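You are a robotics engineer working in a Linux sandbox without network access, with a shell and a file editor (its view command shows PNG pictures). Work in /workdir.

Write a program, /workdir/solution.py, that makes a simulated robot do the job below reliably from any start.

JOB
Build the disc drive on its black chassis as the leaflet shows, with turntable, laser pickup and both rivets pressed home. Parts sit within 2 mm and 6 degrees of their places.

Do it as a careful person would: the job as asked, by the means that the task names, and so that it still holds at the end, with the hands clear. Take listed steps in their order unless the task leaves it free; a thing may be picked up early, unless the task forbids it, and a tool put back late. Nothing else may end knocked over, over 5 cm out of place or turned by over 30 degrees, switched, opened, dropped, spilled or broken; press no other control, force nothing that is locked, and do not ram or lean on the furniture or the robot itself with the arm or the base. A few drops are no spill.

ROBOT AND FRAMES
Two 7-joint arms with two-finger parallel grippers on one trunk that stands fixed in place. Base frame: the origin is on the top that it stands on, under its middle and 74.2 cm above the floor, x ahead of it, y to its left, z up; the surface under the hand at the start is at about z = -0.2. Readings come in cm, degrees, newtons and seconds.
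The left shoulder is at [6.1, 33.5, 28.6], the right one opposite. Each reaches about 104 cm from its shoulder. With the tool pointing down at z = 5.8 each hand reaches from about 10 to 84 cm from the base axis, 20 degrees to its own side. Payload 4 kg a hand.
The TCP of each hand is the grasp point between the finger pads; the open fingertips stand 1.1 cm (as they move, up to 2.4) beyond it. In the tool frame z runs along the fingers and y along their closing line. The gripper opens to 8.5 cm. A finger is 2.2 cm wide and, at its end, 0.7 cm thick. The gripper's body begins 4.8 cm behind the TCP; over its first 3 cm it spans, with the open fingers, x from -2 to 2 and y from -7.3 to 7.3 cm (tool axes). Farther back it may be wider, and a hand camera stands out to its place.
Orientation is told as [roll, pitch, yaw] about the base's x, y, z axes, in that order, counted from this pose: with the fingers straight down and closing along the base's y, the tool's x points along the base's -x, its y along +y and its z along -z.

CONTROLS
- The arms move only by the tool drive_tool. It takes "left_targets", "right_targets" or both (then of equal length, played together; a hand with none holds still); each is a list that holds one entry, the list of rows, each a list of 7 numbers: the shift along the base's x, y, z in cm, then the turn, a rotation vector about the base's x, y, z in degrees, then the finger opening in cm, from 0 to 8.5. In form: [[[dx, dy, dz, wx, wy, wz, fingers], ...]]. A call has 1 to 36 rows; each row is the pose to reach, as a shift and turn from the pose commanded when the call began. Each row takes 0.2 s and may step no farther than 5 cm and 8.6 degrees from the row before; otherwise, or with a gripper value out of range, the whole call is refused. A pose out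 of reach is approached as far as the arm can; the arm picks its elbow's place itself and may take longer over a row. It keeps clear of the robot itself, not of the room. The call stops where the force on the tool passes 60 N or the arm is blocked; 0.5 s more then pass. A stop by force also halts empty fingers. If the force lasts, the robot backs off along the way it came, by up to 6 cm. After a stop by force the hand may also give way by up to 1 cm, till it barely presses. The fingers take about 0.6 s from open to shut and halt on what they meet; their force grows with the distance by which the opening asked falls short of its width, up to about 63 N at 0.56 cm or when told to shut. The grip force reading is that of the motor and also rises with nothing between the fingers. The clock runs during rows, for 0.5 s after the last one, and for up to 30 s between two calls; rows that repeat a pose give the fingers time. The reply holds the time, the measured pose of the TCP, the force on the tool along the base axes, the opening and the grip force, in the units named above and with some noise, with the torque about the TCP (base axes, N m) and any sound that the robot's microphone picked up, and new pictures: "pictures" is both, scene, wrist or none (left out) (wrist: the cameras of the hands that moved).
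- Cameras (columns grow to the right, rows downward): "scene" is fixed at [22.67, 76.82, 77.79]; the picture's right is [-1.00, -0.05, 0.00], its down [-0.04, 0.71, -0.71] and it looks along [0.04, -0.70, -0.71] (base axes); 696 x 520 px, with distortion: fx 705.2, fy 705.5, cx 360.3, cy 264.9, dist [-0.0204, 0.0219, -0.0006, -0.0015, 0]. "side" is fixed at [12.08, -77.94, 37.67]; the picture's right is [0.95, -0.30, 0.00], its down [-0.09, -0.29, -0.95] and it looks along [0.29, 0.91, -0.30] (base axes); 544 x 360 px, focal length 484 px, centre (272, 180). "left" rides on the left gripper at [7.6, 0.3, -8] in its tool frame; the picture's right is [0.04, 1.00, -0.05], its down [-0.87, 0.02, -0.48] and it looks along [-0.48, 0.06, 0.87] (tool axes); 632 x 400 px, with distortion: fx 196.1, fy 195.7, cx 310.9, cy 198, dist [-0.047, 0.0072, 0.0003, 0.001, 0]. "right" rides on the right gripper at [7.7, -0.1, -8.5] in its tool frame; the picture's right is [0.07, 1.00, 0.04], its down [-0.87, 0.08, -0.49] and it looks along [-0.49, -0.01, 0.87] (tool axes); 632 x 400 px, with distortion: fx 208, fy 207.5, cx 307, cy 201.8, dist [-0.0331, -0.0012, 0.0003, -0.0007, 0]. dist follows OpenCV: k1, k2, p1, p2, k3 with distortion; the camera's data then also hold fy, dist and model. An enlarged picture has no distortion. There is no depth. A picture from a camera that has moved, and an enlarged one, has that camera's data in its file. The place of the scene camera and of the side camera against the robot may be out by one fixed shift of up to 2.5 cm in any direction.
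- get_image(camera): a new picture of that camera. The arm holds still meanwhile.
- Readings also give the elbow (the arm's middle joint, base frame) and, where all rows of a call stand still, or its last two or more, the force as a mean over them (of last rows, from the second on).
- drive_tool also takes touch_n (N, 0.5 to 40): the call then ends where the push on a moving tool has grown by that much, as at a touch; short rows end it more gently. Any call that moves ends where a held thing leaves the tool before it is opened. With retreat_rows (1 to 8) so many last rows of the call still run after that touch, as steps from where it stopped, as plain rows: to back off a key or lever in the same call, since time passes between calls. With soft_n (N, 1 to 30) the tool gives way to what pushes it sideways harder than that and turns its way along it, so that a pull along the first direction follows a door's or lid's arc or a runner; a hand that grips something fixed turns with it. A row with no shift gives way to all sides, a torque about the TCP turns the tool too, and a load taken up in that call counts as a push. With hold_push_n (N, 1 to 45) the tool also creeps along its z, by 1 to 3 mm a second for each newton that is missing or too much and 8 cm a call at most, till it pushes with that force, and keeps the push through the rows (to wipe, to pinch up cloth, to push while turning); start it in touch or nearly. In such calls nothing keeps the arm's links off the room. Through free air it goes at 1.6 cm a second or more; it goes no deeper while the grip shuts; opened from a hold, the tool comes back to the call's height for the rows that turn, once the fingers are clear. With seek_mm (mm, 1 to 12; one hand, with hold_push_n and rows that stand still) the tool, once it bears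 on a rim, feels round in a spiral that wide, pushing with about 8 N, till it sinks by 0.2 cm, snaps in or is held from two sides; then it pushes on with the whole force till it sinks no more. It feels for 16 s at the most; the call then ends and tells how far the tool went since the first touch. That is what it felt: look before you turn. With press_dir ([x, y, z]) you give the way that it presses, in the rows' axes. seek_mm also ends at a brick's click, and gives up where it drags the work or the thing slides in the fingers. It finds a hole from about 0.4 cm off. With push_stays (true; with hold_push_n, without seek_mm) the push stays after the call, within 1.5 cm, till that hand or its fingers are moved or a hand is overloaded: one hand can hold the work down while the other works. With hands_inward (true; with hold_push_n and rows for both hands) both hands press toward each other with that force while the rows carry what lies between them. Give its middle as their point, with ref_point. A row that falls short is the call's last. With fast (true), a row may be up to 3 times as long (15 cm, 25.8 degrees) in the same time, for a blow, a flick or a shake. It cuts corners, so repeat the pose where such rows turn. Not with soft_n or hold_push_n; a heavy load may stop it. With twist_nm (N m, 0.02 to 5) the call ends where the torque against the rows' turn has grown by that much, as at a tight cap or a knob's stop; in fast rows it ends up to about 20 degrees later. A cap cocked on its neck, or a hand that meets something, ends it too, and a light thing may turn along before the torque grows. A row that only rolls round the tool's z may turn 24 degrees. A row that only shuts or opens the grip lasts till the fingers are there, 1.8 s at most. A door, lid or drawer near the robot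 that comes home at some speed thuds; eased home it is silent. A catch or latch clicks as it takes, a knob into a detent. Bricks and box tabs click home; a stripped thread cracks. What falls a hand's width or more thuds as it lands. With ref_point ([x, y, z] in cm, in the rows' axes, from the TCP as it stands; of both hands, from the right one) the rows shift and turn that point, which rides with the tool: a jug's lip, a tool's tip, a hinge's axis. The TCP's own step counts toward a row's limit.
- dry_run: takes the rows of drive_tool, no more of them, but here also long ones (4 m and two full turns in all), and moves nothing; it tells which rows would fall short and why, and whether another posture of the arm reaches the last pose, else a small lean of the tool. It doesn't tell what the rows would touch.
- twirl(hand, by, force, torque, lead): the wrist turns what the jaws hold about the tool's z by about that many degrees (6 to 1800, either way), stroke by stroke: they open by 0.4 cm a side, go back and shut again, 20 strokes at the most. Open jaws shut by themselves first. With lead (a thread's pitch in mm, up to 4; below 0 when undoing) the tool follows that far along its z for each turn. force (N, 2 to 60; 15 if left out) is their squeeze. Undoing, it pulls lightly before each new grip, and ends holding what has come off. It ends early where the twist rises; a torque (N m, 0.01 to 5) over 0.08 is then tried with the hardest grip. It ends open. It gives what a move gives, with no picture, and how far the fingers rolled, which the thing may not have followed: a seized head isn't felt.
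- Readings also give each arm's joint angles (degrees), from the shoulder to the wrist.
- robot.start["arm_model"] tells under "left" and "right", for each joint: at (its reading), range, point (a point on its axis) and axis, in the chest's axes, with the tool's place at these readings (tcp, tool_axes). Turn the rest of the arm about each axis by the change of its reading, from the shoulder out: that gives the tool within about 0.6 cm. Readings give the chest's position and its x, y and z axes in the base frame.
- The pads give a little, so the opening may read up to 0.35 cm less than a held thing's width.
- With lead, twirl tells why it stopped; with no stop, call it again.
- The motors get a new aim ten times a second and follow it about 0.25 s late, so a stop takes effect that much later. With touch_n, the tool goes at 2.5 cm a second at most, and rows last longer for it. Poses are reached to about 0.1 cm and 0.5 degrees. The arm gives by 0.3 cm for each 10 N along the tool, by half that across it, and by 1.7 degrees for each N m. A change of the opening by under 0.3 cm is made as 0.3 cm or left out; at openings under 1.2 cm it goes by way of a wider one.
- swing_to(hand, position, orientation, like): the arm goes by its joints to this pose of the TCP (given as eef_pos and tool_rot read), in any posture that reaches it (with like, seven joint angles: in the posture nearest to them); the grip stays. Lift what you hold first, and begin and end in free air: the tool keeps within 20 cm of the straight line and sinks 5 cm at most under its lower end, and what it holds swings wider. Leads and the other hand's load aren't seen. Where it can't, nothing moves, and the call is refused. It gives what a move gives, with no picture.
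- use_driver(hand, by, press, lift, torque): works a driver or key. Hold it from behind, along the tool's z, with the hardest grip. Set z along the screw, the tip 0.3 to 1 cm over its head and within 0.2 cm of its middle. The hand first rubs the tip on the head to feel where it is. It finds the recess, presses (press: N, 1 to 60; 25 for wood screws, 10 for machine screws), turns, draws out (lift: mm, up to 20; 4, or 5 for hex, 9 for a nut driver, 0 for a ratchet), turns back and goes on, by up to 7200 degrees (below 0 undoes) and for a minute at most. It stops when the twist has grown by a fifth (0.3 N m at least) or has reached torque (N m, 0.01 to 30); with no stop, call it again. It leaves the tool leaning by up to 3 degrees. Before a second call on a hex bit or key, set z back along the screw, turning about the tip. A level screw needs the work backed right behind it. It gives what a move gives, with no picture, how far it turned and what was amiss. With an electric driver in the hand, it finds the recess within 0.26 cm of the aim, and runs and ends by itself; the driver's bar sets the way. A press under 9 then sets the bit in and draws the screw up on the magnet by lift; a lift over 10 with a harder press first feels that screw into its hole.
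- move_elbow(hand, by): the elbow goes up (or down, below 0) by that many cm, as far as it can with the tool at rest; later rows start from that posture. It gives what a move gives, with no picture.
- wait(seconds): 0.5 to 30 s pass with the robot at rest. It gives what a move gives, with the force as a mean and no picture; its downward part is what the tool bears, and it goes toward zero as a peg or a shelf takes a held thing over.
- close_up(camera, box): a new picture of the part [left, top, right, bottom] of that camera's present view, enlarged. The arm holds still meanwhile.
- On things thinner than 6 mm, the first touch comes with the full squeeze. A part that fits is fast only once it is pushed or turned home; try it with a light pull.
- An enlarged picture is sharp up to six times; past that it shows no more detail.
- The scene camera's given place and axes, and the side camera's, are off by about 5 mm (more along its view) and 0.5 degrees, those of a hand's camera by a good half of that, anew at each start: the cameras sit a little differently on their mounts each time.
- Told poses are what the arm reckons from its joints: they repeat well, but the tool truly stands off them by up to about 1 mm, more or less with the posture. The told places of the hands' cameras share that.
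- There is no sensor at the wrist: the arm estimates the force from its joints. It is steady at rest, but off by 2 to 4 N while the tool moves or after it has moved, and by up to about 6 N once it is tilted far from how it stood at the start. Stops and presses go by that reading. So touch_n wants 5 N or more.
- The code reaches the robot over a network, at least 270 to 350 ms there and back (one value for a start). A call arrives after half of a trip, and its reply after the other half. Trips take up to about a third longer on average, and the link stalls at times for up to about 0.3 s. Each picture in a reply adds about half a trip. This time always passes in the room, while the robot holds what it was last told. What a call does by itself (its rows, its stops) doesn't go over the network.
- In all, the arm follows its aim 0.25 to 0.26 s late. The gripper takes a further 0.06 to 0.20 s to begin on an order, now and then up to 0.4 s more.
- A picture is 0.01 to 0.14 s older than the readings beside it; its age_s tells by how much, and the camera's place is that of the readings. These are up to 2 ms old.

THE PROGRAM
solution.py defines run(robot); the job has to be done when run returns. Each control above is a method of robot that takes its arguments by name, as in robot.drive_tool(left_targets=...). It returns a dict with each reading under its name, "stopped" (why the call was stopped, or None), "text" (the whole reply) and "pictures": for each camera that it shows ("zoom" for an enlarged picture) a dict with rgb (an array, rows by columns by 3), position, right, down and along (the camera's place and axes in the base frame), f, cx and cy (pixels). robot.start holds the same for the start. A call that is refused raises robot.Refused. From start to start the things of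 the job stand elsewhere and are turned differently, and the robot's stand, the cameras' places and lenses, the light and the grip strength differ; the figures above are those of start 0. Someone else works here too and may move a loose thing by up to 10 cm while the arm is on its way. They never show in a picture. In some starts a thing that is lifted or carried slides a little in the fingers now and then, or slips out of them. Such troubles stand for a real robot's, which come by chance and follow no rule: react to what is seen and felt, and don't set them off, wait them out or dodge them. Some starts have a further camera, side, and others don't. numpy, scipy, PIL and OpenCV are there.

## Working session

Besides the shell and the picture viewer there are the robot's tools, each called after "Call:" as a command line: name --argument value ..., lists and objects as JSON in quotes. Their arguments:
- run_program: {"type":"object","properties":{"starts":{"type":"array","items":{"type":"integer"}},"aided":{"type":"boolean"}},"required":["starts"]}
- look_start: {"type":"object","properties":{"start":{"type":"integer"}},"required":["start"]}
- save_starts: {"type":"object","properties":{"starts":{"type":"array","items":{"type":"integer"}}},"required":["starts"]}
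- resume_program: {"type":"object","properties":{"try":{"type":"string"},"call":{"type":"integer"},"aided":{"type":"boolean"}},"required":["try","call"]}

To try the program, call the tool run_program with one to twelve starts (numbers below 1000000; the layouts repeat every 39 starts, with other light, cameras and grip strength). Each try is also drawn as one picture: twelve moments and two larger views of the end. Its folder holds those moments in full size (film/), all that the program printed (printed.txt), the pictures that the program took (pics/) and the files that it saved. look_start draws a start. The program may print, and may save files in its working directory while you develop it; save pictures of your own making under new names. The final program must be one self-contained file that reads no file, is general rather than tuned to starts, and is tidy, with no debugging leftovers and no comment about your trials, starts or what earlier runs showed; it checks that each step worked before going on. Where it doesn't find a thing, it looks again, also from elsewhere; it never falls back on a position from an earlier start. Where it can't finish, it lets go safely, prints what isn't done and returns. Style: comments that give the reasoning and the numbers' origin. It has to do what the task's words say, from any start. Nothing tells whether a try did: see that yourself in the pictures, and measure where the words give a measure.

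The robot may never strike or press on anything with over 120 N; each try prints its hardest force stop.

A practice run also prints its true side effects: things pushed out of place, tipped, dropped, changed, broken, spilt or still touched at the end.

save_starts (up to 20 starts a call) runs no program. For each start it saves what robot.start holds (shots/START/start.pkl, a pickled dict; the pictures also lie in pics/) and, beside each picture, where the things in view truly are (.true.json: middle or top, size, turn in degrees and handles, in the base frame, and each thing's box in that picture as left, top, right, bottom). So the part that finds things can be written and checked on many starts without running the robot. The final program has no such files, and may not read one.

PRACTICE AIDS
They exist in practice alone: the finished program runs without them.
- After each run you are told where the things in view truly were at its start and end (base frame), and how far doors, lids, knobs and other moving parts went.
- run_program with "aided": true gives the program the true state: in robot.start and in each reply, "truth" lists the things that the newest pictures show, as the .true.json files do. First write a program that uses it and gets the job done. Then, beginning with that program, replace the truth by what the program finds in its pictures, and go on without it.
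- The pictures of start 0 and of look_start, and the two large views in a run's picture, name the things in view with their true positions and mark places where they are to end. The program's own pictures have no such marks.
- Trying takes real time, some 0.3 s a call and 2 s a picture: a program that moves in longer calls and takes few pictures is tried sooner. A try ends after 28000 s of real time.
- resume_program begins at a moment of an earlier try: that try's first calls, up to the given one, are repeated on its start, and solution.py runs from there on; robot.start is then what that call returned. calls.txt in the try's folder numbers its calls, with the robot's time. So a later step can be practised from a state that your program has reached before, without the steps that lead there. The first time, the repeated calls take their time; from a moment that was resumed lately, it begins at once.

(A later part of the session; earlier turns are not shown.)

```bash
cd /workdir && cat dev/src/00_head.py dev/src/10_shape.py dev/src/20_parts.py
```

```text
"""Builds the disc drive on its chassis.

Every thing is known as a small solid model. Its pose is measured by fitting the model's edges to
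enlarged pictures from the hand cameras, and the same models keep the hands clear of the room.
Lengths are in cm, angles in degrees, forces in N. Poses are 4 x 4 matrices in the base frame.
"""
import collections
import colorsys
import functools
import itertools

import cv2
import numpy as np
from scipy.optimize import least_squares
from scipy.spatial.transform import Rotation

X, Y, Z = np.eye(3)


# ------------------------------------------------------------------------------------------------
# Poses
# ------------------------------------------------------------------------------------------------

def unit(v):
    return v / np.maximum(np.linalg.norm(v, axis=-1, keepdims=True), 1e-12)


def norm(v):
    return np.linalg.norm(v, axis=-1)


def shift(v):
    T = np.eye(4)
    T[:3, 3] = v
    return T


def turn(v):
    """The turn by a rotation vector in degrees."""
    T = np.eye(4)
    T[:3, :3] = cv2.Rodrigues(np.radians(np.asarray(v, float)))[0]
    return T


def turn_of(T):
    return Rotation.from_matrix(T[..., :3, :3]).as_rotvec(degrees=True)


def moved(T, by=(0, 0, 0), turned=(0, 0, 0)):
    """T shifted, and turned about its own origin, along the base axes."""
    out = turn(turned) @ T
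    out[:3, 3] = T[:3, 3] + by
    return out


def change(A, B):
    """The shift and turn that take pose A to pose B, as six numbers."""
    return np.r_[B[:3, 3] - A[:3, 3], turn_of(B @ inv(A))]


def inv(T):
    return np.linalg.inv(T)


def apply(T, points):
    return np.asarray(points, float) @ T[:3, :3].T + T[:3, 3]


def angle(a, b):
    return np.degrees(np.arccos(np.clip((unit(a) * unit(b)).sum(-1), -1, 1)))


def wrap(degrees):
    return (degrees + 180) % 360 - 180


def heading(v):
    return np.degrees(np.arctan2(v[..., 1], v[..., 0]))


def swing(a, b):
    """The shortest turn that takes direction a to direction b, as a rotation vector."""
    return unit(np.cross(a, b)) * angle(a, b)[..., None]


def circle(n):
    a = 2 * np.pi * np.arange(n) / n
    return np.c_[np.cos(a), np.sin(a)]


# ------------------------------------------------------------------------------------------------
# Solid models
# ------------------------------------------------------------------------------------------------

class Shape:
    """A rigid thing made of upright boxes and turned pieces, with points along its edges."""

    def __init__(self, spacing, toothed=False, twofold=False):
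        self.spacing = spacing
        self.toothed = toothed
        self.twofold = twofold              # looks the same after half a turn (a round shape: end over end)
        self.boxes = np.zeros((0, 6))       # lower corner, upper corner
        self.cones = np.zeros((0, 6))       # x, y, lower radius, upper radius, lower z, upper z
        self.points = np.zeros((0, 3))
        self.tangents = np.zeros((0, 3))

    def line(self, a, b):
        points, tangents = self._along(np.array(a, float), np.array(b, float))
        self.points, self.tangents = np.r_[self.points, points], np.r_[self.tangents, tangents]
        return self

    def _along(self, a, b):
        """Long edges get fewer points to the cm, lest they outvote the small features that pin a pose down."""
        n = max(1, int(min(norm(b - a), np.sqrt(2 * norm(b - a))) / self.spacing))
        return a + np.outer((np.arange(n) + 0.5) / n, b - a), np.tile(unit(b - a), (n, 1))

    def ring(self, r, z, at=(0, 0)):
        a = np.linspace(0, 2 * np.pi, max(12, int(2 * np.pi * r / self.spacing)), endpoint=False)
        self.points = np.r_[self.points, np.c_[at[0] + r * np.cos(a), at[1] + r * np.sin(a), z + 0 * a]]
        self.tangents = np.r_[self.tangents, np.c_[-np.sin(a), np.cos(a), 0 * a]]
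        return self

    def rectangle(self, xs, ys, z):
        for x in xs:
            self.line((x, ys[0], z), (x, ys[1], z))
        for y in ys:
            self.line((xs[0], y, z), (xs[1], y, z))
        return self

    def box(self, xs, ys, zs, edges=True):
        self.boxes = np.r_[self.boxes, [[min(xs), min(ys), min(zs), max(xs), max(ys), max(zs)]]]
        if edges:
            for z in zs:
                self.rectangle(xs, ys, z)
            for x, y in itertools.product(xs, ys):
                self.line((x, y, zs[0]), (x, y, zs[1]))
        return self

    def turned(self, profile, at=(0, 0)):
        """A round piece, from its outline as (radius, z) pairs from the bottom up."""
        for (r0, z0), (r1, z1) in zip(profile, profile[1:]):
            if z1 > z0:
                self.cones = np.r_[self.cones, [[*at, r0, r1, z0, z1]]]
        for r, z in profile:
            self.ring(r, z, at)
        return self

    def edges(self, eye):
        """Points and tangents of all edges, with the flanks of the round pieces as seen from eye."""
        points, tangents = [self.points], [self.tangents]
        for x, y, r0, r1, z0, z1 in self.cones:
            far = np.hypot(eye[0] - x, eye[1] - y)
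            cosine = (r0 + (r1 - r0) * (eye[2] - z0) / (z1 - z0)) / max(far, 1e-6)
            if abs(cosine) < 1 and z1 - z0 > 0.15:
                for a in np.arctan2(eye[1] - y, eye[0] - x) + np.array([-1, 1]) * np.arccos(cosine):
                    out = np.array([np.cos(a), np.sin(a), 0])
                    p, t = self._along((x, y, z0) + r0 * out, (x, y, z1) + r1 * out)
                    points.append(p)
                    tangents.append(t)
        return np.concatenate(points), np.concatenate(tangents)

    def hides(self, points, eye, grow=-0.02):
        """Which points the solid hides from eye. It is shrunk a little, so that its own edges show."""
        p = points[:, None]
        d = eye - p
        d = np.where(abs(d) < 1e-9, 1e-9, d)
        a, b = (self.boxes[:, :3] - grow - p) / d, (self.boxes[:, 3:] + grow - p) / d
        enter, leave = np.minimum(a, b).max(2), np.maximum(a, b).min(2)
        hidden = (np.maximum(enter, 0) < np.minimum(leave, 1)).any(1)

        c = self.cones
        off = p[..., :2] - c[:, :2]
        dd, od = (d[..., :2] ** 2).sum(2), (off * d[..., :2]).sum(2)
        root = np.sqrt(np.maximum(od ** 2 - dd * ((off ** 2).sum(2) - (c[:, 2:4].min(1) + grow) ** 2), 0))
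        a, b = (c[:, 4] - grow - p[..., 2]) / d[..., 2], (c[:, 5] + grow - p[..., 2]) / d[..., 2]
        enter = np.maximum((-od - root) / dd, np.minimum(a, b))
        leave = np.minimum((-od + root) / dd, np.maximum(a, b))
        return hidden | (np.maximum(enter, 0) < np.minimum(leave, 1)).any(1)

    def distance(self, points):
        """The signed distance of points from the solid."""
        p, b, c = points[:, None], self.boxes, self.cones
        best = np.full(len(points), np.inf)
        for out in (np.maximum(b[:, :3] - p, p - b[:, 3:]),
                    np.stack([norm(p[..., :2] - c[:, :2]) - c[:, 2:4].max(1),
                              np.maximum(c[:, 4] - p[..., 2], p[..., 2] - c[:, 5])], 2)):
            each = norm(np.maximum(out, 0)) + np.minimum(out.max(2), 0)
            best = np.minimum(best, each.min(1, initial=np.inf))
        return best

    @property
    def round(self):
        return not len(self.boxes)

    def pieces(self):
        """The corners of each convex piece."""
        return ([np.array(list(itertools.product(*zip(box[:3], box[3:])))) for box in self.boxes]
                + [np.c_[(x, y) + np.r_[r0 * circle(32), r1 * circle(32)], np.repeat((z0, z1), 32)]
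                   for x, y, r0, r1, z0, z1 in self.cones])

    def bounds(self):
        corners = np.concatenate(self.pieces)
        return corners.min(0), corners.max(0)

    def radius(self):
        return float(norm(self.points - np.mean(self.bounds, 0)).max() + self.spacing)


class Body:
    """A shape at a pose and a size."""

    def __init__(self, shape, pose, size=1.0):
        self.shape, self.pose, self.size = shape, pose, size

    def at(self, pose):
        return Body(self.shape, pose, self.size)

    def scaled(self, factor, eye):
        """A larger or smaller body that looks just the same from eye."""
        return Body(self.shape, moved(self.pose, (factor - 1) * (self.pose[:3, 3] - eye)), self.size * factor)

    def world(self, points):
        return apply(self.pose, np.asarray(points, float) * self.size)

    def local(self, points):
        return (points - self.pose[:3, 3]) @ self.pose[:3, :3] / self.size

    def middle(self):
        return self.world(np.mean(self.shape.bounds, 0))

    @property
    def radius(self):
        return self.size * self.shape.radius

    @property
    def axis(self):
        return self.pose[:3, 2]

    @property
    def lowest(self):
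        return self.world(self.shape.points)[:, 2].min()

    def hides(self, points, eye, grow=-0.02):
        return self.shape.hides(self.local(points), self.local(eye), grow)

    def distance(self, points, far=np.inf):
        """Signed distances; points more than far outside the bounds get a quick lower limit."""
        p = self.local(points)
        low, high = self.shape.bounds
        out = np.maximum(low - p, p - high).max(-1) * self.size
        near = out < far
        if near.any():
            out[near] = self.shape.distance(p[near]) * self.size
        return out


# ------------------------------------------------------------------------------------------------
# The kit. Its lengths are read off enlarged pictures and scaled to a chassis 22.4 long; all pieces
# share one size factor, which is measured anew. In the chassis's frame x runs to the right as the
# leaflet draws it, y away from the reader, and z up from the board.
# ------------------------------------------------------------------------------------------------

FLOOR, BOSS, TOWER = 1.2, 2.05, 5.4     # heights of the chassis's floor, pulley boss and towers
GEAR_PINS = (-6.2, -3.4, 2.7), (-7.4, -0.33, 3.3), (-6.2, 2.3, 3.85)
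DAMPER_PINS = [(x, y, 3.45) for x in (-1.8, 7.4) for y in (2.0, -2.0)]
RIVET_HOLES = (0, 5.2), (0, -5.2)
BOARD_THICK = 0.9


def chassis_shape():
    shape = Shape(0.1).box((-11.2, 11.2), (-7.3, 7.3), (0, 0.8))
    shape.box((-10.5, 10.5), (-6.5, 6.5), (0, FLOOR), edges=False)
    for wall, z in (0, 0.8), (0, 1.82), (0.24, 1.82), (0.24, FLOOR):
        shape.rectangle((wall - 10.5, 10.5 - wall), (wall - 6.5, 6.5 - wall), z)
    for side in (-1, 1):
        shape.box((side * 10.26, side * 10.5), (-6.5, 6.5), (0, 1.82), edges=False)
        shape.box((-10.5, 10.5), (side * 6.26, side * 6.5), (0, 1.82), edges=False)
        shape.box((-1.8, 1.8), (side * 4.4, side * 6), (FLOOR, TOWER)).ring(0.32, TOWER, (0, side * 5.2))
        shape.turned([(0.2, TOWER), (0.2, 5.8), (0.12, 6)], (side * 1.2, side * 5.2))
    for x, y, top in (*GEAR_PINS, *DAMPER_PINS):
        shape.turned([(0.25, FLOOR), (0.25, top - 0.25), (0.165, top)], (x, y))
    shape.turned([(0.6, FLOOR), (0.6, BOSS)], GEAR_PINS[2][:2])
    return shape.turned([(1.2, FLOOR), (1.2, 2.48), (1.1, 2.58)], (-4, 4.8))


def frame_shape():
    shape = Shape(0.1).box((-5.6, 5.6), (-2.7, 2.7), (0, 0.28)).box((0.4, 2.8), (-1.5, 1.5), (0.5, 1))
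    shape.turned([(1.18, 0.28), (1.18, 1.05), (0.19, 1.05), (0.19, 1.65), (0.12, 1.8)], (-2.8, 0))
    for side in (-1, 1):
        shape.box((-3.6, 3.6), (side * 2.7, side * 2.85), (0, 1.2))
        shape.ring(0.295, 0.28, (4.6, side * 2)).ring(0.295, 0.28, (-4.6, side * 2))
        shape.turned([(0.2, 1), (0.2, 1.45), (0.13, 1.6)], (2, side * 0.8))
    for x in (-0.85, 3.95):
        shape.box((x - 0.15, x + 0.15), (-1.4, 1.4), (0.28, 0.93))
    return shape


def bridge_shape():
    shape = Shape(0.1, twofold=True).box((-2.2, 2.2), (-6.2, 6.2), (0, 0.3)).ring(1.39, 0.3)
    for side in (-1, 1):
        shape.box((side * 2.0, side * 2.2), (-4, 4), (0.3, 1.1))
        shape.ring(0.335, 0.3, (0, side * 5.2)).ring(0.225, 0.3, (side * 1.2, side * 5.2))
    return shape


def pickup_shape():
    shape = Shape(0.08).box((-1.2, 1.2), (-1.5, 1.5), (0, 1.2)).box((0.2, 1.12), (-1.33, 1.33), (1.2, 1.28))
    shape.ring(0.3, 0, (0.4, 0.8)).ring(0.3, 0, (0.4, -0.8))
    return shape.turned([(0.53, 1.2), (0.53, 1.35), (0.3, 1.35), (0.21, 1.42)], (-0.5, 0))


def wheel_shape(lower, disc, hub, toothed=False):
    """Up to three cylinders on one another, each as (radius, top). Teeth count to half their depth."""
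    profile = [(lower[0], 0), lower] if lower[1] else []
    profile += [(disc[0], lower[1]), disc, (hub[0], disc[1]), (hub[0], hub[1] - 0.06), (hub[0] - 0.06, hub[1])]
    return Shape(0.09, toothed).turned(profile)


def bored(shape):
    return shape.ring(0.28, 0).ring(0.28, shape.cones[-1, 5])


CHASSIS = chassis_shape()
BOARD = Shape(0.5).box((-29, 29), (-15.8, 13.8), (-BOARD_THICK, 0))
BLOCK = Shape(0.5).box((-11, -2), (-14.3, -11.3), (0, 1.7))     # the wooden one that is fixed to the board
# The leaflet, from the middle of its lower edge, with the dark plan view that is printed on it.
LEAFLET = Shape(0.2).box((-21, 21), (0, 30.2), (-0.05, 0)).rectangle((7.7, 18), (1, 7.8), 0)
LEAFLET_LEAN = 60
LEAFLET_BULK = Shape(5).box((-22, 22), (-0.5, 31.5), (-20, 0.5))     # with its prop and a margin
LEAFLET_STRIP = Shape(5).box((-40, 40), (-0.5, 35), (-20, 0.5))      # wherever behind the board it stands
# What lies round the work place isn't looked at, so the hands keep high over it, and short of the wall.
OUTSKIRTS = (Shape(9).box((-120, -46), (-40, 40), (0, 18)).box((46, 120), (-40, 40), (0, 18))
             .box((-46, 46), (24, 40), (0, 18)).box((-46, 46), (33, 40), (0, 120)))
DAMPER = bored(Shape(0.09, twofold=True).turned([(0.8, 0), (0.8, 0.48), (0.64, 0.48), (0.64, 0.92), (0.8, 0.92), (0.8, 1.4)]))
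RIVET = Shape(0.08).turned([(0.2, 0), (0.3, 0.18), (0.3, 1.3), (0.65, 1.3), (0.65, 2.2), (0.55, 2.3)])
TURNTABLE = Shape(0.08).turned([(1.4, 0), (1.4, 0.9), (0.75, 0.9), (0.58, 1.3)])

# Hue, how far it may stray, and the range of saturation. They are wide, since glare pales a colour.
COLOURS = {'red': (355, 35, 0.2, 1), 'orange': (26, 22, 0.45, 1), 'yellow': (52, 20, 0.2, 1),
           'green': (135, 28, 0.18, 1), 'blue': (220, 22, 0.38, 1), 'white': (0, 180, 0, 0.25),
           'grey': (0, 180, 0, 0.5)}


class Hold:
    """A place for the fingers. Its frame has the closing line as y; the pads touch along its z."""

    def __init__(self, width, low, high, at=(0, 0), turned=(0, 0, 0), cost=0.0):
        self.width, self.length, self.cost = width, high - low, cost
        self.frame = shift((*at, (low + high) / 2)) @ turn(turned)


class Part:
    """seat is where its underside ends up; entry is how far above that it first meets its pin or hole.
    A push fit has press_at, the point on its top to press, and mark is the colour there. squeeze is how
    much less than its width the fingers are asked for: 0.4 gives 20 to 40 N."""

    def __init__(self, name, shape, colour, seat, entry, holds, press_at=None, mark=None, squeeze=0.4):
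        self.name, self.shape, self.colour, self.seat, self.entry = name, shape, colour, seat, entry
        self.holds, self.press_at, self.mark, self.squeeze = holds, press_at, mark, squeeze

    def like(self, other):
        return self.shape is other.shape and self.colour == other.colour


def damper(name, colour, pin):
    return Part(name, DAMPER, colour, (*pin[:2], FLOOR), pin[2] - FLOOR,
                [Hold(1.6, 0, 1.4), Hold(1.4, 0.1, 1.3, turned=90 * X, cost=1)], squeeze=0.3)


def rivet(name, hole):
    return Part(name, RIVET, 'white', (*hole, TOWER + 0.3 - 1.3), 1.3,
                [Hold(1.3, 1.3, 2.2), Hold(2.3, 0.9, 1.4, turned=90 * X, cost=1)], press_at=(0, 0, 2.3))


def wheel(name, colour, pin, foot, lower, disc, hub, toothed=False):
    return Part(name, bored(wheel_shape(lower, disc, hub, toothed)), colour, (*pin[:2], foot), pin[2] - foot,
                [Hold(2 * hub[0], disc[1], hub[1]), Hold(2 * disc[0] - 0.15 * toothed, lower[1], disc[1], cost=3)])


# The leaflet's steps 2 to 9. The frame lies on the 1.4 high dampers, and carries the next two parts.
DECK = FLOOR + 1.4
PARTS = [
    wheel('large gear', 'white', GEAR_PINS[0], FLOOR, (0, 0), (2.4, 0.78), (0.8, 1.9), toothed=True),
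    wheel('double gear', 'yellow', GEAR_PINS[1], FLOOR, (0.88, 0.85), (2.1, 1.4), (0.7, 2.4), toothed=True),
    wheel('belt pulley', 'red', GEAR_PINS[2], BOSS, (0.78, 0.65), (1.9, 1.23), (0.7, 2.2)),
    damper('rear blue damper', 'blue', DAMPER_PINS[0]),
    damper('front blue damper', 'blue', DAMPER_PINS[1]),
    damper('rear orange damper', 'orange', DAMPER_PINS[2]),
    damper('front orange damper', 'orange', DAMPER_PINS[3]),
    Part('motor frame', frame_shape(), 'grey', (2.8, 0, DECK), DAMPER_PINS[0][2] - DECK,
         [Hold(5.7, 0, 1.2, (x, 0), cost=abs(x) / 2) for x in (0.7, 2.5, -2.5)]),
    Part('turntable', TURNTABLE, 'grey', (0, 0, DECK + 1.05), 0.75,
         [Hold(2.8, 0, 0.9), Hold(1.3, 0.15, 1.15, turned=90 * X, cost=3)], press_at=(0, 0, 1.3), mark='yellow'),
    Part('laser pickup', pickup_shape(), 'grey', (4.4, 0, DECK + 1.0), 0.6,
         [Hold(3.0, 0, 1.2), Hold(2.4, 0, 1.2, turned=90 * Z)], press_at=(0.85, 0, 1.28), mark='green'),    # beside the lens
    Part('clamp bridge', bridge_shape(), 'grey', (0, 0, TOWER), 0.6,
         [Hold(4.4, 0, 1.1, (0, y), 90 * Z, cost=abs(y) / 2) for y in (0, 2.5, -2.5)]),
    Part('disc clamper', wheel_shape((1.32, 0.65), (1.7, 0.97), (0.8, 2.0)), 'green', (0, 0, TOWER + 0.3 - 0.62), 0.62,
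         [Hold(1.6, 0.97, 2.0), Hold(3.4, 0.55, 1.05, cost=3)]),
    rivet('rear rivet', RIVET_HOLES[0]),
    rivet('front rivet', RIVET_HOLES[1])]
```

```bash
cd /workdir && cat dev/src/30_vision.py dev/src/40_arm.py
```

```text
# ------------------------------------------------------------------------------------------------
# Pictures, and fitting models to them
# ------------------------------------------------------------------------------------------------

FINE = 30       # pixels to the cm beyond which faint edges drown in the grain
COARSE = 7.5    # pixels to the cm at which a gear's teeth, 0.27 apart, merge into a round edge


class Picture:
    """A picture without distortion, with the camera's pose and the things that may block its view."""

    def __init__(self, rgb, camera, f, centre, blockers=(), valid=1):
        self.rgb, self.camera, self.f, self.centre = rgb, camera, f, np.array(centre, float)
        self.blockers = list(blockers)
        self.valid = np.pad(np.ones(np.subtract(rgb.shape[:2], 4), np.uint8), 2) * valid

    @property
    def eye(self):
        return self.camera[:3, 3]

    def project(self, points):
        p = (points - self.eye) @ self.camera[:3, :3]
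        return self.f * p[..., :2] / np.maximum(p[..., 2:], 0.1) + self.centre

    def rays(self, pixels):
        p = (np.asarray(pixels, float) - self.centre) / self.f
        return p @ self.camera[:3, :2].T + self.camera[:3, 2]

    def on_plane(self, pixels, point, normal=Z):
        rays = self.rays(pixels)
        return self.eye + rays * np.asarray((point - self.eye) @ normal / (rays @ normal))[..., None]

    def pixels_per_cm(self, point):
        return self.f / max((point - self.eye) @ self.camera[:3, 2], 1.0)

    def contains(self, pixels):
        column, row = np.clip(np.rint(pixels).astype(int), 0, np.array(self.valid.shape[::-1]) - 1).T
        return self.valid[row, column] > 0

    def colour(self, pixels):
        """The median colour of these pixels."""
        column, row = np.clip(np.rint(pixels).astype(int), 0, np.array(self.valid.shape[::-1]) - 1).T
        return np.median(self.rgb[row, column], 0)

    def facing(self, point, radius, per_cm, normal=None):
        """The surroundings of a point at per_cm pixels to the cm, as if the camera had been turned to
        look squarely at a plane with this normal, or else straight at the point."""
        normal = unit(self.eye - point) if normal is None else normal
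        camera = moved(self.camera, turned=swing(self.camera[:3, 2], -normal))
        p, half = apply(inv(camera), point), int(radius * per_cm)
        f, centre = per_cm * p[2], half - per_cm * p[:2]
        warp = lens_matrix(f, centre) @ (inv(camera) @ self.camera)[:3, :3] @ inv(lens_matrix(self.f, self.centre))
        # Warping at a multiple of the size and averaging down keeps fine patterns from turning into noise.
        k = int(np.ceil(self.pixels_per_cm(point) / per_cm - 0.2)) or 1
        size = np.array([2 * half + 1] * 2)
        rgb = cv2.warpPerspective(self.rgb, lens_matrix(k, [(k - 1) / 2] * 2) @ warp, k * size,
                                  flags=cv2.INTER_CUBIC, borderMode=cv2.BORDER_REPLICATE)
        valid = cv2.warpPerspective(self.valid, warp, size, flags=cv2.INTER_NEAREST)
        return Picture(cv2.resize(rgb, size, interpolation=cv2.INTER_AREA), camera, f, centre, self.blockers, valid)

    def tensor(self):
        """For each pixel the squared colour gradient, and its direction as a doubled angle.

        The doubled angle makes dark-to-light and light-to-dark edges alike: with glare a grey part
        can be either against its ground. The unit is the weakest gradient that counts as an edge.
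        """
        image = cv2.GaussianBlur(16 * np.sqrt(self.rgb.astype(np.float32) + 10), (0, 0), 0.8)
        gx = cv2.Scharr(image, cv2.CV_32F, 1, 0, scale=1 / 32)
        gy = cv2.Scharr(image, cv2.CV_32F, 0, 1, scale=1 / 32)
        xx, yy, xy = (np.einsum('ijk,ijk->ij', a, b) * self.valid for a, b in ((gx, gx), (gy, gy), (gx, gy)))
        grain = np.percentile((xx + yy)[self.valid > 0][::7], 30) if self.valid.any() else 0
        return np.dstack([xx + yy, xx - yy, 2 * xy]) / np.float32(2.0 + 5 * min(grain, 4.0))

    def overlap(self, a, b):
        """Whether the balls round two bodies overlap in the picture."""
        sights = a.middle - self.eye, b.middle - self.eye
        return norm(unit(sights[0]) - unit(sights[1])) < a.radius / norm(sights[0]) + b.radius / norm(sights[1])

    def inset(self, body, pixels):
        """How many pixels deep these pixels lie inside the body's silhouette, drawn 160 steps wide."""
        pieces = [self.project(body.world(corners)) for corners in body.shape.pieces]
        low = np.concatenate(pieces).min(0)
        k = 160 / (np.concatenate(pieces) - low).max()
        mask = np.zeros((166, 166), np.uint8)
        for corners in pieces:
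            cv2.fillConvexPoly(mask, cv2.convexHull(np.rint((corners - low) * k + 3).astype(np.int32)), 1)
        column, row = np.clip(np.rint((pixels - low) * k + 3), 0, 165).astype(int).T
        return (cv2.distanceTransform(mask, cv2.DIST_L2, 3)[row, column] - 2.5) / k

    def outline(self, body):
        """The body's edges as this picture should show them: points, their pixels and normals, and
        which of them lie on the silhouette. Edges too close together to be told apart count once."""
        eye = body.local(self.eye)
        points, tangents = body.shape.edges(eye)
        per_cm = self.pixels_per_cm(body.middle)
        if body.shape.toothed and per_cm > 1.3 * COARSE:    # only the hub has smooth edges
            hub = norm(points[:, :2]) < body.shape.cones[-1, 2] + 0.01
            points, tangents = points[hub], tangents[hub]
        world = body.world(points)
        pixels = self.project(world)
        inset = self.inset(body, pixels)
        keep = np.flatnonzero(self.contains(pixels) & ((inset <= 0) | (inset > 2)))
        keep = keep[~body.shape.hides(points[keep], eye)]
        for other in self.blockers:
            if self.overlap(body, other):
                keep = keep[~other.hides(world[keep], self.eye, grow=-0.08)]
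        keep = keep[np.argsort(inset[keep])]
        cells = pixels[keep] // max(body.shape.spacing * per_cm, 1.5)
        keep = keep[np.unique(cells @ (1, 9999), return_index=True)[1]]
        along = unit(self.project(world[keep] + 0.01 * tangents[keep] @ body.pose[:3, :3].T) - pixels[keep])
        return world[keep], pixels[keep], np.c_[-along[:, 1], along[:, 0]], inset[keep] <= 0

    def edges_across(self, pixels, normals, reach):
        """Edges met along each normal: their offsets in pixels and their strengths from 0 to 1."""
        steps = np.arange(-reach - 1, reach + 2, dtype=np.float32)
        where = (pixels[:, None] + steps[:, None] * normals[:, None]).astype(np.float32)
        t = cv2.remap(self.tensor, where, None, cv2.INTER_CUBIC)
        cos2, sin2 = doubled(normals).T
        aligned = t[..., 1] * cos2[:, None] + t[..., 2] * sin2[:, None]
        slope = np.sqrt(np.maximum(t[..., 0] + aligned, 0))
        a, b, c = slope[:, :-2], slope[:, 1:-1], slope[:, 2:]
        strength = np.clip(aligned / (abs(t[..., 0]) + 1), 0, 1)[:, 1:-1] ** 2 * ((b > a) & (b >= c))
        return steps[1:-1] + np.clip((c - a) / (2 * np.maximum(2 * b - a - c, 1e-6)), -0.5, 0.5), strength


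def lens_matrix(f, centre):
    return np.array([[f, 0, centre[0]], [0, f, centre[1]], [0, 0, 1.0]])


def doubled(normals):
    return np.c_[normals[:, 0] ** 2 - normals[:, 1] ** 2, 2 * normals[:, 0] * normals[:, 1]]


def stakes(outer):
    """What an edge point loses if it isn't seen; it wins 1 if it is. Inner edges often don't show."""
    return np.where(outer, 1.2, 0.3)


def slide(picture, body, reach, normal=Z):
    """Slides a body by up to reach in a plane, to where its edges score best: (score, body)."""
    _, pixels, normals, outer = picture.outline(body)
    if len(pixels) < 12:
        return -np.inf, body
    r = int(reach * picture.pixels_per_cm(body.middle)) + 1
    pixels = np.rint(pixels).astype(int)
    low, high = pixels.min(0), pixels.max(0) + 1
    template = np.zeros((*(high - low)[::-1], 2), np.float32)
    template[pixels[:, 1] - low[1], pixels[:, 0] - low[0]] = doubled(normals) * (1 + stakes(outer))[:, None]
    t = cv2.copyMakeBorder(picture.tensor, r, r, r, r, cv2.BORDER_CONSTANT)[low[1]:high[1] + 2 * r, low[0]:high[0] + 2 * r]
    _, best, _, where = cv2.minMaxLoc(cv2.matchTemplate(t[..., 1:] / (t[..., :1] + 4), template, cv2.TM_CCORR))
    middle = body.middle
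    to = picture.on_plane(picture.project(middle) + where - r, middle, normal)
    # A rough pose misses many edges by a pixel or two, so it stakes only half.
    return best - stakes(outer).sum() / 2, body.at(moved(body.pose, to - middle))


class Fit:
    """A body laid over pictures. match is the share of its edges that they show, rim the share of its
    silhouette; score also grows with how much of the pictures it explains."""

    def __init__(self, body, shown=np.zeros(0), outer=np.zeros(0, bool)):
        self.body = body
        self.match = shown.sum() / max(len(shown), 1)
        self.rim = shown[outer].sum() / max(outer.sum(), 1)
        self.score = (shown - (1 - shown) * stakes(outer)).sum()


def fit(pictures, body, freedom, reach=0.25, expected=None, axes=np.eye(3)):
    """Refines a body's pose till its edges lie on those of the pictures.

    freedom gives the standard deviations of the shift and turn from the expected pose, along axes.
    Each edge point looks for its edge within a distance that shrinks from reach to about a pixel.
    """
    expected = body.pose if expected is None else expected
    root = np.kron(np.eye(2), axes) / np.asarray(freedom, float)
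    prior = root @ root.T
    if body.shape.toothed:
        pictures = pictures + [picture.facing(body.middle, body.radius + 2, COARSE) for picture in pictures]
    for reaches in ((reach, 0.7 * reach, 0.5 * reach), (0.35 * reach, 0.25 * reach, 0.18 * reach), (0.12 * reach, 0, 0)):
        views, outers = [], []
        for picture in pictures:
            world, pixels, normals, outer = picture.outline(body)
            if len(world) < 12:
                continue
            outers.append(outer)
            per_cm = picture.pixels_per_cm(body.middle)
            # How far each edge point moves along its normal, in pixels, per cm and per degree.
            depth = (world - picture.eye) @ picture.camera[:3, 2]
            lean = ((pixels - picture.centre) * normals).sum(1)
            slope = np.c_[picture.f * normals, -lean] @ picture.camera[:3, :3].T / depth[:, None]
            jacobian = np.c_[slope, np.radians(np.cross(world - body.pose[:3, 3], slope))]
            views.append((per_cm, jacobian, *picture.edges_across(pixels, normals, int(2 * reaches[0] * per_cm) + 3)))
        if not views:
            return Fit(body)
        step, drift = np.zeros(6), change(expected, body.pose)
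        for r in reaches:
            information, pull, shown = np.zeros((6, 6)), np.zeros(6), []
            for per_cm, jacobian, offsets, strength in views:
                width = max(r * per_cm, 0.015 * per_cm, 1.0)
                weights = strength * np.exp(-0.5 * ((offsets - (jacobian @ step)[:, None]) / width) ** 2)
                best = (np.arange(len(weights)), weights.argmax(1))
                shown.append(weights[best])
                # Neighbouring points share their errors, so a picture counts as 40 readings at most.
                w = weights[best] * min(1.0, 40 / len(weights)) / (0.5 * width) ** 2
                information += (jacobian.T * w) @ jacobian
                pull += (jacobian.T * w) @ offsets[best]
            step = np.linalg.solve(information + prior, pull - prior @ drift)
        body = body.at(moved(body.pose, step[:3], step[3:]))
    return Fit(body, np.concatenate(shown), np.concatenate(outers))


def passes_for(rgb, colour):
    hue, saturation, _ = colorsys.rgb_to_hsv(*rgb)
    middle, stray, palest, deepest = COLOURS[colour]
    return abs(wrap(360 * hue - middle)) <= stray and palest <= saturation <= deepest


def spots(picture, radius):
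    """Patches of about this radius (in pixels) that differ from what lies round them.

    The contrast is the second weakest of twelve directions, so edges and cables don't count, while
    a rivet's head does in spite of its shank.
    """
    image = cv2.GaussianBlur(np.sqrt(picture.rgb.astype(np.float32) + 10), (0, 0), radius / 3)
    steps = np.array([image - cv2.warpAffine(image, np.c_[np.eye(2), way], image.shape[1::-1],
                                             borderMode=cv2.BORDER_REPLICATE) for way in 1.7 * radius * circle(12)])
    contrast = np.sort((steps * unit(steps.mean(0))).sum(3), 0)[1]
    peaks = (contrast > 1.0) & (contrast == cv2.dilate(contrast, np.ones((2 * int(radius) + 1,) * 2, np.uint8)))
    return list(np.argwhere(peaks)[:, ::-1])


def attitudes(shape, any_way):
    """Turns that cover the ways a shape may lie, closely enough for fit() to take over.
    Unless any_way is set, a flat part is taken to lie face up, or tilted over an edge at most."""
    if shape.round:
        rings = [(0, 1), (25, 6), (55, 10), (90, 18), (120, 12), (155, 6), (180, 1)]
        rings = rings[:4 if shape.twofold else 7 if any_way or shape is RIVET else 2]
        return [turn(360 * i / n * Z) @ turn(tilt * Y) for tilt, n in rings for i in range(n)]
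    small = shape.radius < 3
    faces = [0 * X, 180 * X] + [90 * X, -90 * X, 90 * Y, -90 * Y] * small
    return [turn(yaw * Z) @ turn(face) for face in faces[:None if any_way else 1]
            for yaw in range(0, 180 if shape.twofold else 360, 15 if small else 5)]


def best_of(fits):
    return max(fits, key=lambda found: found.score)


def recognise(picture, shape, size, foot, reach, any_way=False):
    """The best Fit of a shape that lies within reach of foot, a point on the ground."""
    span = size * shape.radius
    view = picture.facing(foot, reach + span + 1, np.clip(19 / span, 6, 14), Z)
    tries = []
    for attitude in attitudes(shape, any_way):
        body = Body(shape, attitude, size)
        middle = picture.on_plane(picture.project(foot), foot + (body.middle[2] - body.lowest) * Z)
        tries.append(slide(view, body.at(moved(attitude, middle - body.middle)), reach))
    tries.sort(key=lambda entry: -entry[0])
    freedom = (1, 1, 0.35, 15, 15, 15) if span < 4 else (1, 1, 0.3, 3, 3, 5)
    best = best_of(fit([picture], body, freedom, 0.3) for _, body in tries[:6 if any_way else 3])
    return fit([picture], best.body, freedom, 0.15)


def locate(picture, guess, reach, per_cm, normal=Z):
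    """Fits a body whose turn is about known, but whose place may be off by reach in any direction."""
    view = picture.facing(guess.middle, guess.radius + reach, per_cm, normal)
    sight = unit(picture.eye - guess.middle)
    tries = sorted((slide(view, guess.at(moved(guess.pose, nearer * sight)), reach, normal)
                    for nearer in np.linspace(-reach, reach, 9)), key=lambda entry: -entry[0])
    best = best_of(fit([picture], body, (1, 1, 1, 0.3, 0.3, 1), 2.2 / per_cm) for _, body in tries[:2])
    return fit([picture], best.body, (1, 1, 1, 1, 1, 1), 1.1 / per_cm)


# ------------------------------------------------------------------------------------------------
# The hand and the arm
# ------------------------------------------------------------------------------------------------

DOWN = np.diag([-1.0, 1, -1, 1])                # the tool's axes at zero roll, pitch and yaw
UPPER_ARM, FOREARM, WRIST = 42.08, 31.44, 30.95  # between the joints of arm_model, and on to the TCP
PAD_WIDTH, PAD_THICK, WIDEST = 2.2, 0.72, 8.5
HIGH = 36.0     # a TCP height at which the fingers pass over the leaflet, the tallest thing about
SIGHT = unit(np.array([0, -0.27, 1]))           # where in a camera's view things are best looked at
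# The pale sides of the shut pads, in the tool frame. They show how the camera really sits on the hand.
PLATES = Shape(0.06).box((1.09, 1.1), (0.09, 0.565), (-1.21, 2.22)).box((1.09, 1.1), (-0.565, -0.09), (-1.21, 2.22))


class Trouble(Exception):
    """A step didn't go as planned."""


def fingertip(opening):
    """How far the tips stand beyond the TCP: they swing on 5.7 cm links, from 2.4 shut to 1.1 open."""
    return 2.4 + 5.7 * (np.sqrt(1 - (opening / 11.4 - 0.103) ** 2) - 1)


def hand_shape(opening):
    """The hand as far as it blocks its own camera's view, drawn a little large."""
    shape, gap, tip = Shape(1), opening / 2, fingertip(opening)
    for side in (-1, 1):
        for half, ys, zs in ((1.22, (-0.12, 0.7), (tip - 3.8, tip + 0.05)), (0.9, (0, 1.5), (tip - 4, tip - 0.7)),
                             (1.5, (0, 3.3), (-9, tip - 3.6)), (2.1, (-1.0, 1.5), (-8, tip - 3.75))):
            shape.box((-half, half), side * (gap + np.array(ys)), zs)
    return shape.box((-2, 2), (-4, 4), (-12, -4.8))


def hand_balls(opening, camera):
    """The hand and wrist as balls (x, y, z, radius) in the tool frame, for keeping clear of things."""
    gap, tip = opening / 2, fingertip(opening)
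    knuckle = np.array([5.5, -6.35]) + opening / WIDEST * np.array([0.7, -2.35])
    r = PAD_THICK / 2
    finger = [(x, gap + r, tip - z, r) for x in (-0.74, -0.25, 0.25, 0.74) for z in (r, 0.9, 1.5, 2.3, 3.2)]
    finger += [(x, gap + y, tip, 0) for x in (-1.1, 1.1) for y in (0, PAD_THICK)]
    finger += [(x, gap + 0.92, tip - z, 0.55) for x in (-0.3, 0.3) for z in (1.4, 2.1, 2.9)]
    finger += [(x, gap + 0.75, tip - 4.45, 0.7) for x in (-1.35, -0.45, 0.45, 1.35)]
    finger += [(x, gap / 2 + 1.05, tip / 2 - 6.1, 1.0) for x in (-1.1, 1.1)]
    finger += [(x, gap + 2.55, tip - 5.1, 0.8) for x in (-0.7, 0.7)]
    finger += [(0, gap + 1.6, tip - 4.2, 0.95), (0, *knuckle, 1.5),
               (0, *(knuckle + (gap + 2.55, tip - 5.1)) / 2, 1.5)]
    balls = [(x, side * y, z, r) for side in (-1, 1) for x, y, z, r in finger]
    balls += [(0, 0, -9, 4), (0, 0, -12, 4.3), (0, 0, -15, 4.8), (0, 0, -19, 5.2), (0, 0, -24, 5.8), (0, 0, -30, 7)]
    balls += [(*apply(camera, (0, 0, -1.2)), 3.3), (5, 0, -12, 2.5), (5, -2, -17.5, 3), (5, 2, -17.5, 3)]
    return np.array(balls)


class Arm:
    def __init__(self, robot, side):
        self.robot, self.side = robot, side
        start = robot.start
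        model = start['arm_model'][side]
        self.shoulder = np.add(start['chest position'], (*model['point'][0][:2], model['point'][1][2]))
        out = turn(np.sign(self.shoulder[1]) * 45 * Z)     # parked, it points away from the work
        self.park = shift(self.shoulder * (1, 1, 0)) @ out @ shift((46, 0, HIGH)) @ turn(180 * Z) @ DOWN
        self.roll_sense = np.sign(model['axis'][6][2])    # how the last joint's reading follows the yaw
        self.note(start)
        self.command, self.readings = self.pose, 1
        self.opening = WIDEST       # as asked for; width is as measured
        self.held = None            # the body in the fingers, in the tool frame
        self.lens = start['pictures'].get(side) or robot.get_image(camera=side)['pictures'][side]
        self.told_mount = inv(self.pose) @ camera_pose(self.lens)
        self.mount = self.told_mount
        self.gains = np.ones(3)     # the camera's white balance

    def note(self, reply):
        self.reply = reply
        self.pose = shift(reply[self.side + '_eef_pos'])
        self.pose[:3, :3] = Rotation.from_euler('xyz', reply[self.side + '_tool_rot'], degrees=True).as_matrix()
        self.pose = self.pose @ DOWN
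        self.width = reply[self.side + '_width']
        self.grip = reply[self.side + '_gripper_force']
        self.force = np.array(reply[self.side + '_force'])
        self.joints = np.array(reply[self.side + '_joint angles'])
        self.elbow = np.array(reply[self.side + '_elbow'])

    @property
    def holding(self):
        return self.grip > 2 and self.width > 0.3

    def near(self, pose, cm, degrees):
        miss = change(self.pose, pose)
        return norm(miss[:3]) < cm and norm(miss[3:]) < degrees

    # Reach

    def wrist(self, poses):
        return poses[..., :3, 3] - WRIST * poses[..., :3, 2]

    def high_elbow(self, poses):
        """Where the elbow is for these tool poses when it stands as high as it can."""
        out = self.wrist(poses) - self.shoulder
        far, along = norm(out)[..., None], unit(out)
        ahead = (UPPER_ARM ** 2 - FOREARM ** 2 + far ** 2) / (2 * far)
        rise = np.sqrt(np.maximum(UPPER_ARM ** 2 - ahead ** 2, 0))
        return self.shoulder + ahead * along + rise * unit(Z - along * along[..., 2:])

    def slack(self, poses):
        """By how many degrees the joints stay inside their ranges at these poses, with a high elbow.

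        The wrist is also kept from lying straight or bending backward, and the upper arm from standing
        upright: there the joints may flip over into a posture that has its stops in the way.
        """
        wrist, elbow, pointing = self.wrist(poses), self.high_elbow(poses), poses[..., :3, 2]
        out, forearm = wrist - self.shoulder, unit(wrist - elbow)
        bend = np.degrees(np.arccos(np.clip((norm(out) ** 2 - UPPER_ARM ** 2 - FOREARM ** 2)
                                            / (2 * UPPER_ARM * FOREARM), -1, 1)))
        hinge = np.cross(forearm, pointing)
        pitch = angle(forearm, pointing)
        return np.min([145 - bend, (bend - 8) / 3, 117 - pitch, pitch - 8,
                       (120 - angle(hinge, np.cross(Z, out))) / 2,
                       (168 - angle(hinge, -poses[..., :3, 1])) / 2,
                       86 - angle(elbow - self.shoulder, out * (1, 1, 0)),
                       norm(out[..., :2]) - 15], axis=0)

    def coordinates(self, poses):
        """Tool poses as distance and bearing from the shoulder, height, lean and yaw. The yaw counts on
        from the middle of the last joint's range. So an even change from one such set to another goes
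        round the arm's base, and never through that joint's stop."""
        R, out = poses @ DOWN, poses[..., :2, 3] - self.shoulder[:2]
        middle = heading(self.wrist(poses) - self.shoulder) + 180
        lean = swing(Z, R[..., :3, 2])
        yaw = np.degrees(np.arctan2(R[..., 1, 0] - R[..., 0, 1], R[..., 0, 0] + R[..., 1, 1]))
        return np.stack([norm(out), heading(out), R[..., 2, 3], lean[..., 0], lean[..., 1], middle + wrap(yaw - middle)], -1)

    def pose_at(self, c):
        position = self.shoulder * (1, 1, 0) + apply(turn(c[1] * Z), (c[0], 0, c[2]))
        return shift(position) @ turn((c[3], c[4], 0)) @ turn(c[5] * Z) @ DOWN

    def effort(self, goal, start=None):
        """Roughly the seconds that a move takes; a degree of bearing is about a cm."""
        d = self.coordinates(goal) - self.coordinates(self.pose if start is None else start)
        return norm(d[..., :3]) / 25 + (norm(d[..., 3:5]) + abs(d[..., 5])) / 60

    def steps(self, corners, cm, degrees):
        """Poses from one set of coordinates to the next, no farther apart than cm and degrees."""
        poses = []
        for a, b in zip(corners, corners[1:]):
            d = b - a
            length = norm(d[:3] * (1, np.radians(max(a[0], b[0])), 1))
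            n = int(max(length / cm, (norm(d[3:5]) + abs(d[5])) / degrees)) + 1
            poses += [self.pose_at(a + d * (i + 1) / n) for i in range(n)]
        return np.array(poses)

    # Controls

    def drive(self, poses, **options):
        """Runs through these poses; tells why it stopped early, if it did.

        Rows count from the commanded pose, which isn't told. Each move ends some 0.05 cm off it, so it is
        followed by a running mean of the readings, and taken from them afresh after a stop.
        """
        for first in range(0, len(poses), 36):
            batch = poses[first:first + 36]
            rows = [[*map(float, change(self.command, pose)), float(self.opening)] for pose in batch]
            self.note(self.robot.drive_tool(**{self.side + '_targets': [rows]}, **options))
            sound = not self.reply['stopped'] and self.near(batch[-1], 0.3, 1.5)
            self.readings = min(self.readings + 1, 5) if sound else 1
            self.command = moved(batch[-1], *np.split(change(batch[-1], self.pose) / self.readings, 2))
            if self.reply['stopped']:
                return self.reply['stopped']
        return None

    def straight(self, pose, cm=4.0, **options):
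        d = change(self.command, pose)
        n = int(max(norm(d[:3]) / cm, norm(d[3:]) / 8)) + 1
        return self.drive([moved(self.command, *np.split(d * (i + 1) / n, 2)) for i in range(n)], **options)

    def settle(self, pose, within):
        """Goes to a pose close by, and corrects till the readings show it no farther aside than this."""
        for _ in range(5):
            self.straight(pose, 0.6)
            if norm(change(self.pose, pose)[:2]) < within:
                break

    def fingers(self, opening):
        self.opening = float(np.clip(opening, 0, WIDEST))
        self.note(self.robot.drive_tool(**{self.side + '_targets': [[[0, 0, 0, 0, 0, 0, self.opening]]]}))

    def raise_elbow(self, allowed=1.3):
        """The elbow drifts sideways as the tool turns, while slack() counts on a high one."""
        sag = self.high_elbow(self.pose)[2] - self.elbow[2]
        if sag > allowed:
            self.note(self.robot.move_elbow(hand=self.side, by=float(sag + 1)))

    def reach_out(self, radius, spin=0):
        """Takes the hand up high, to this distance from the shoulder's upright axis."""
        out = unit((self.pose[:3, 3] - self.shoulder)[:2])
        goal = np.r_[self.shoulder[:2] + radius * out, HIGH]
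        self.straight(moved(self.pose, goal - self.pose[:3, 3], spin * Z))

    def unflip(self):
        """With its second joint below zero the shoulder is flipped, and soon meets a stop. It comes
        right if the elbow goes round by the side to behind the shoulder, and from there over the top."""
        for _ in range(3):
            if self.joints[1] > 0:
                break
            if self.high_elbow(self.pose)[2] - self.elbow[2] < 3:
                self.note(self.robot.move_elbow(hand=self.side, by=-4.0))
            self.reach_out(22)
            self.raise_elbow(0.2)
            self.reach_out(44)

    def limber_up(self):
        """Gets from the start posture, whose last joint is near a stop, to the kind that slack() counts on."""
        self.straight(moved(self.pose, (HIGH - self.pose[2, 3]) * Z))
        self.reach_out(44, -0.5 * self.joints[6] * self.roll_sense)
        self.unflip()
        self.raise_elbow()

    def look(self, point, radius):
        """An enlarged picture that shows at least radius round a point."""
        told = self.pose @ self.told_mount
        zoom = close_up(self.robot, self.side, self.lens, told, point, radius)
        self.pose = camera_pose(zoom) @ inv(self.told_mount)    # told to more digits than tool_rot
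        rgb = np.clip(zoom['rgb'] * self.gains, 0, 255).astype(np.uint8)
        k = min(1.0, FINE * apply(inv(told), point)[2] / zoom['f'])
        return Picture(cv2.resize(rgb, None, fx=k, fy=k, interpolation=cv2.INTER_AREA), self.pose @ self.mount, k * zoom['f'],
                       (k * zoom['cx'] - 0.5, k * zoom['cy'] - 0.5), [Body(hand_shape(self.width), self.pose)])


def camera_pose(data):
    u, _, v = np.linalg.svd(np.c_[data['right'], data['down'], data['along']])
    T = shift(data['position'])
    T[:3, :3] = u @ v
    return T


def close_up(robot, name, lens, camera, point, radius):
    """Asks a camera for the part of its view round a point, enlarged six times at most."""
    p = apply(inv(camera), point)
    size = np.array(lens['rgb'].shape[1::-1])
    if p[2] < 0.4 * norm(p):
        raise Trouble('the %s camera faces away from what it should see' % name)
    xy = p[:2] / p[2]
    k1, k2 = lens['dist'][:2] if 'dist' in lens else (0, 0)
    middle = lens['f'] * xy * (1 + k1 * (xy @ xy) + k2 * (xy @ xy) ** 2) + (lens['cx'], lens['cy'])
    half = size / 2 * np.clip(2 * radius * lens['f'] / p[2] * np.hypot(1, xy[1]) / size[1], 1 / 6, 1)
    middle = np.clip(middle, half, size - half)
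    box = [int(v) for v in np.rint(np.r_[middle - half, middle + half])]
    return robot.close_up(camera=name, box=box)['pictures']['zoom']
```

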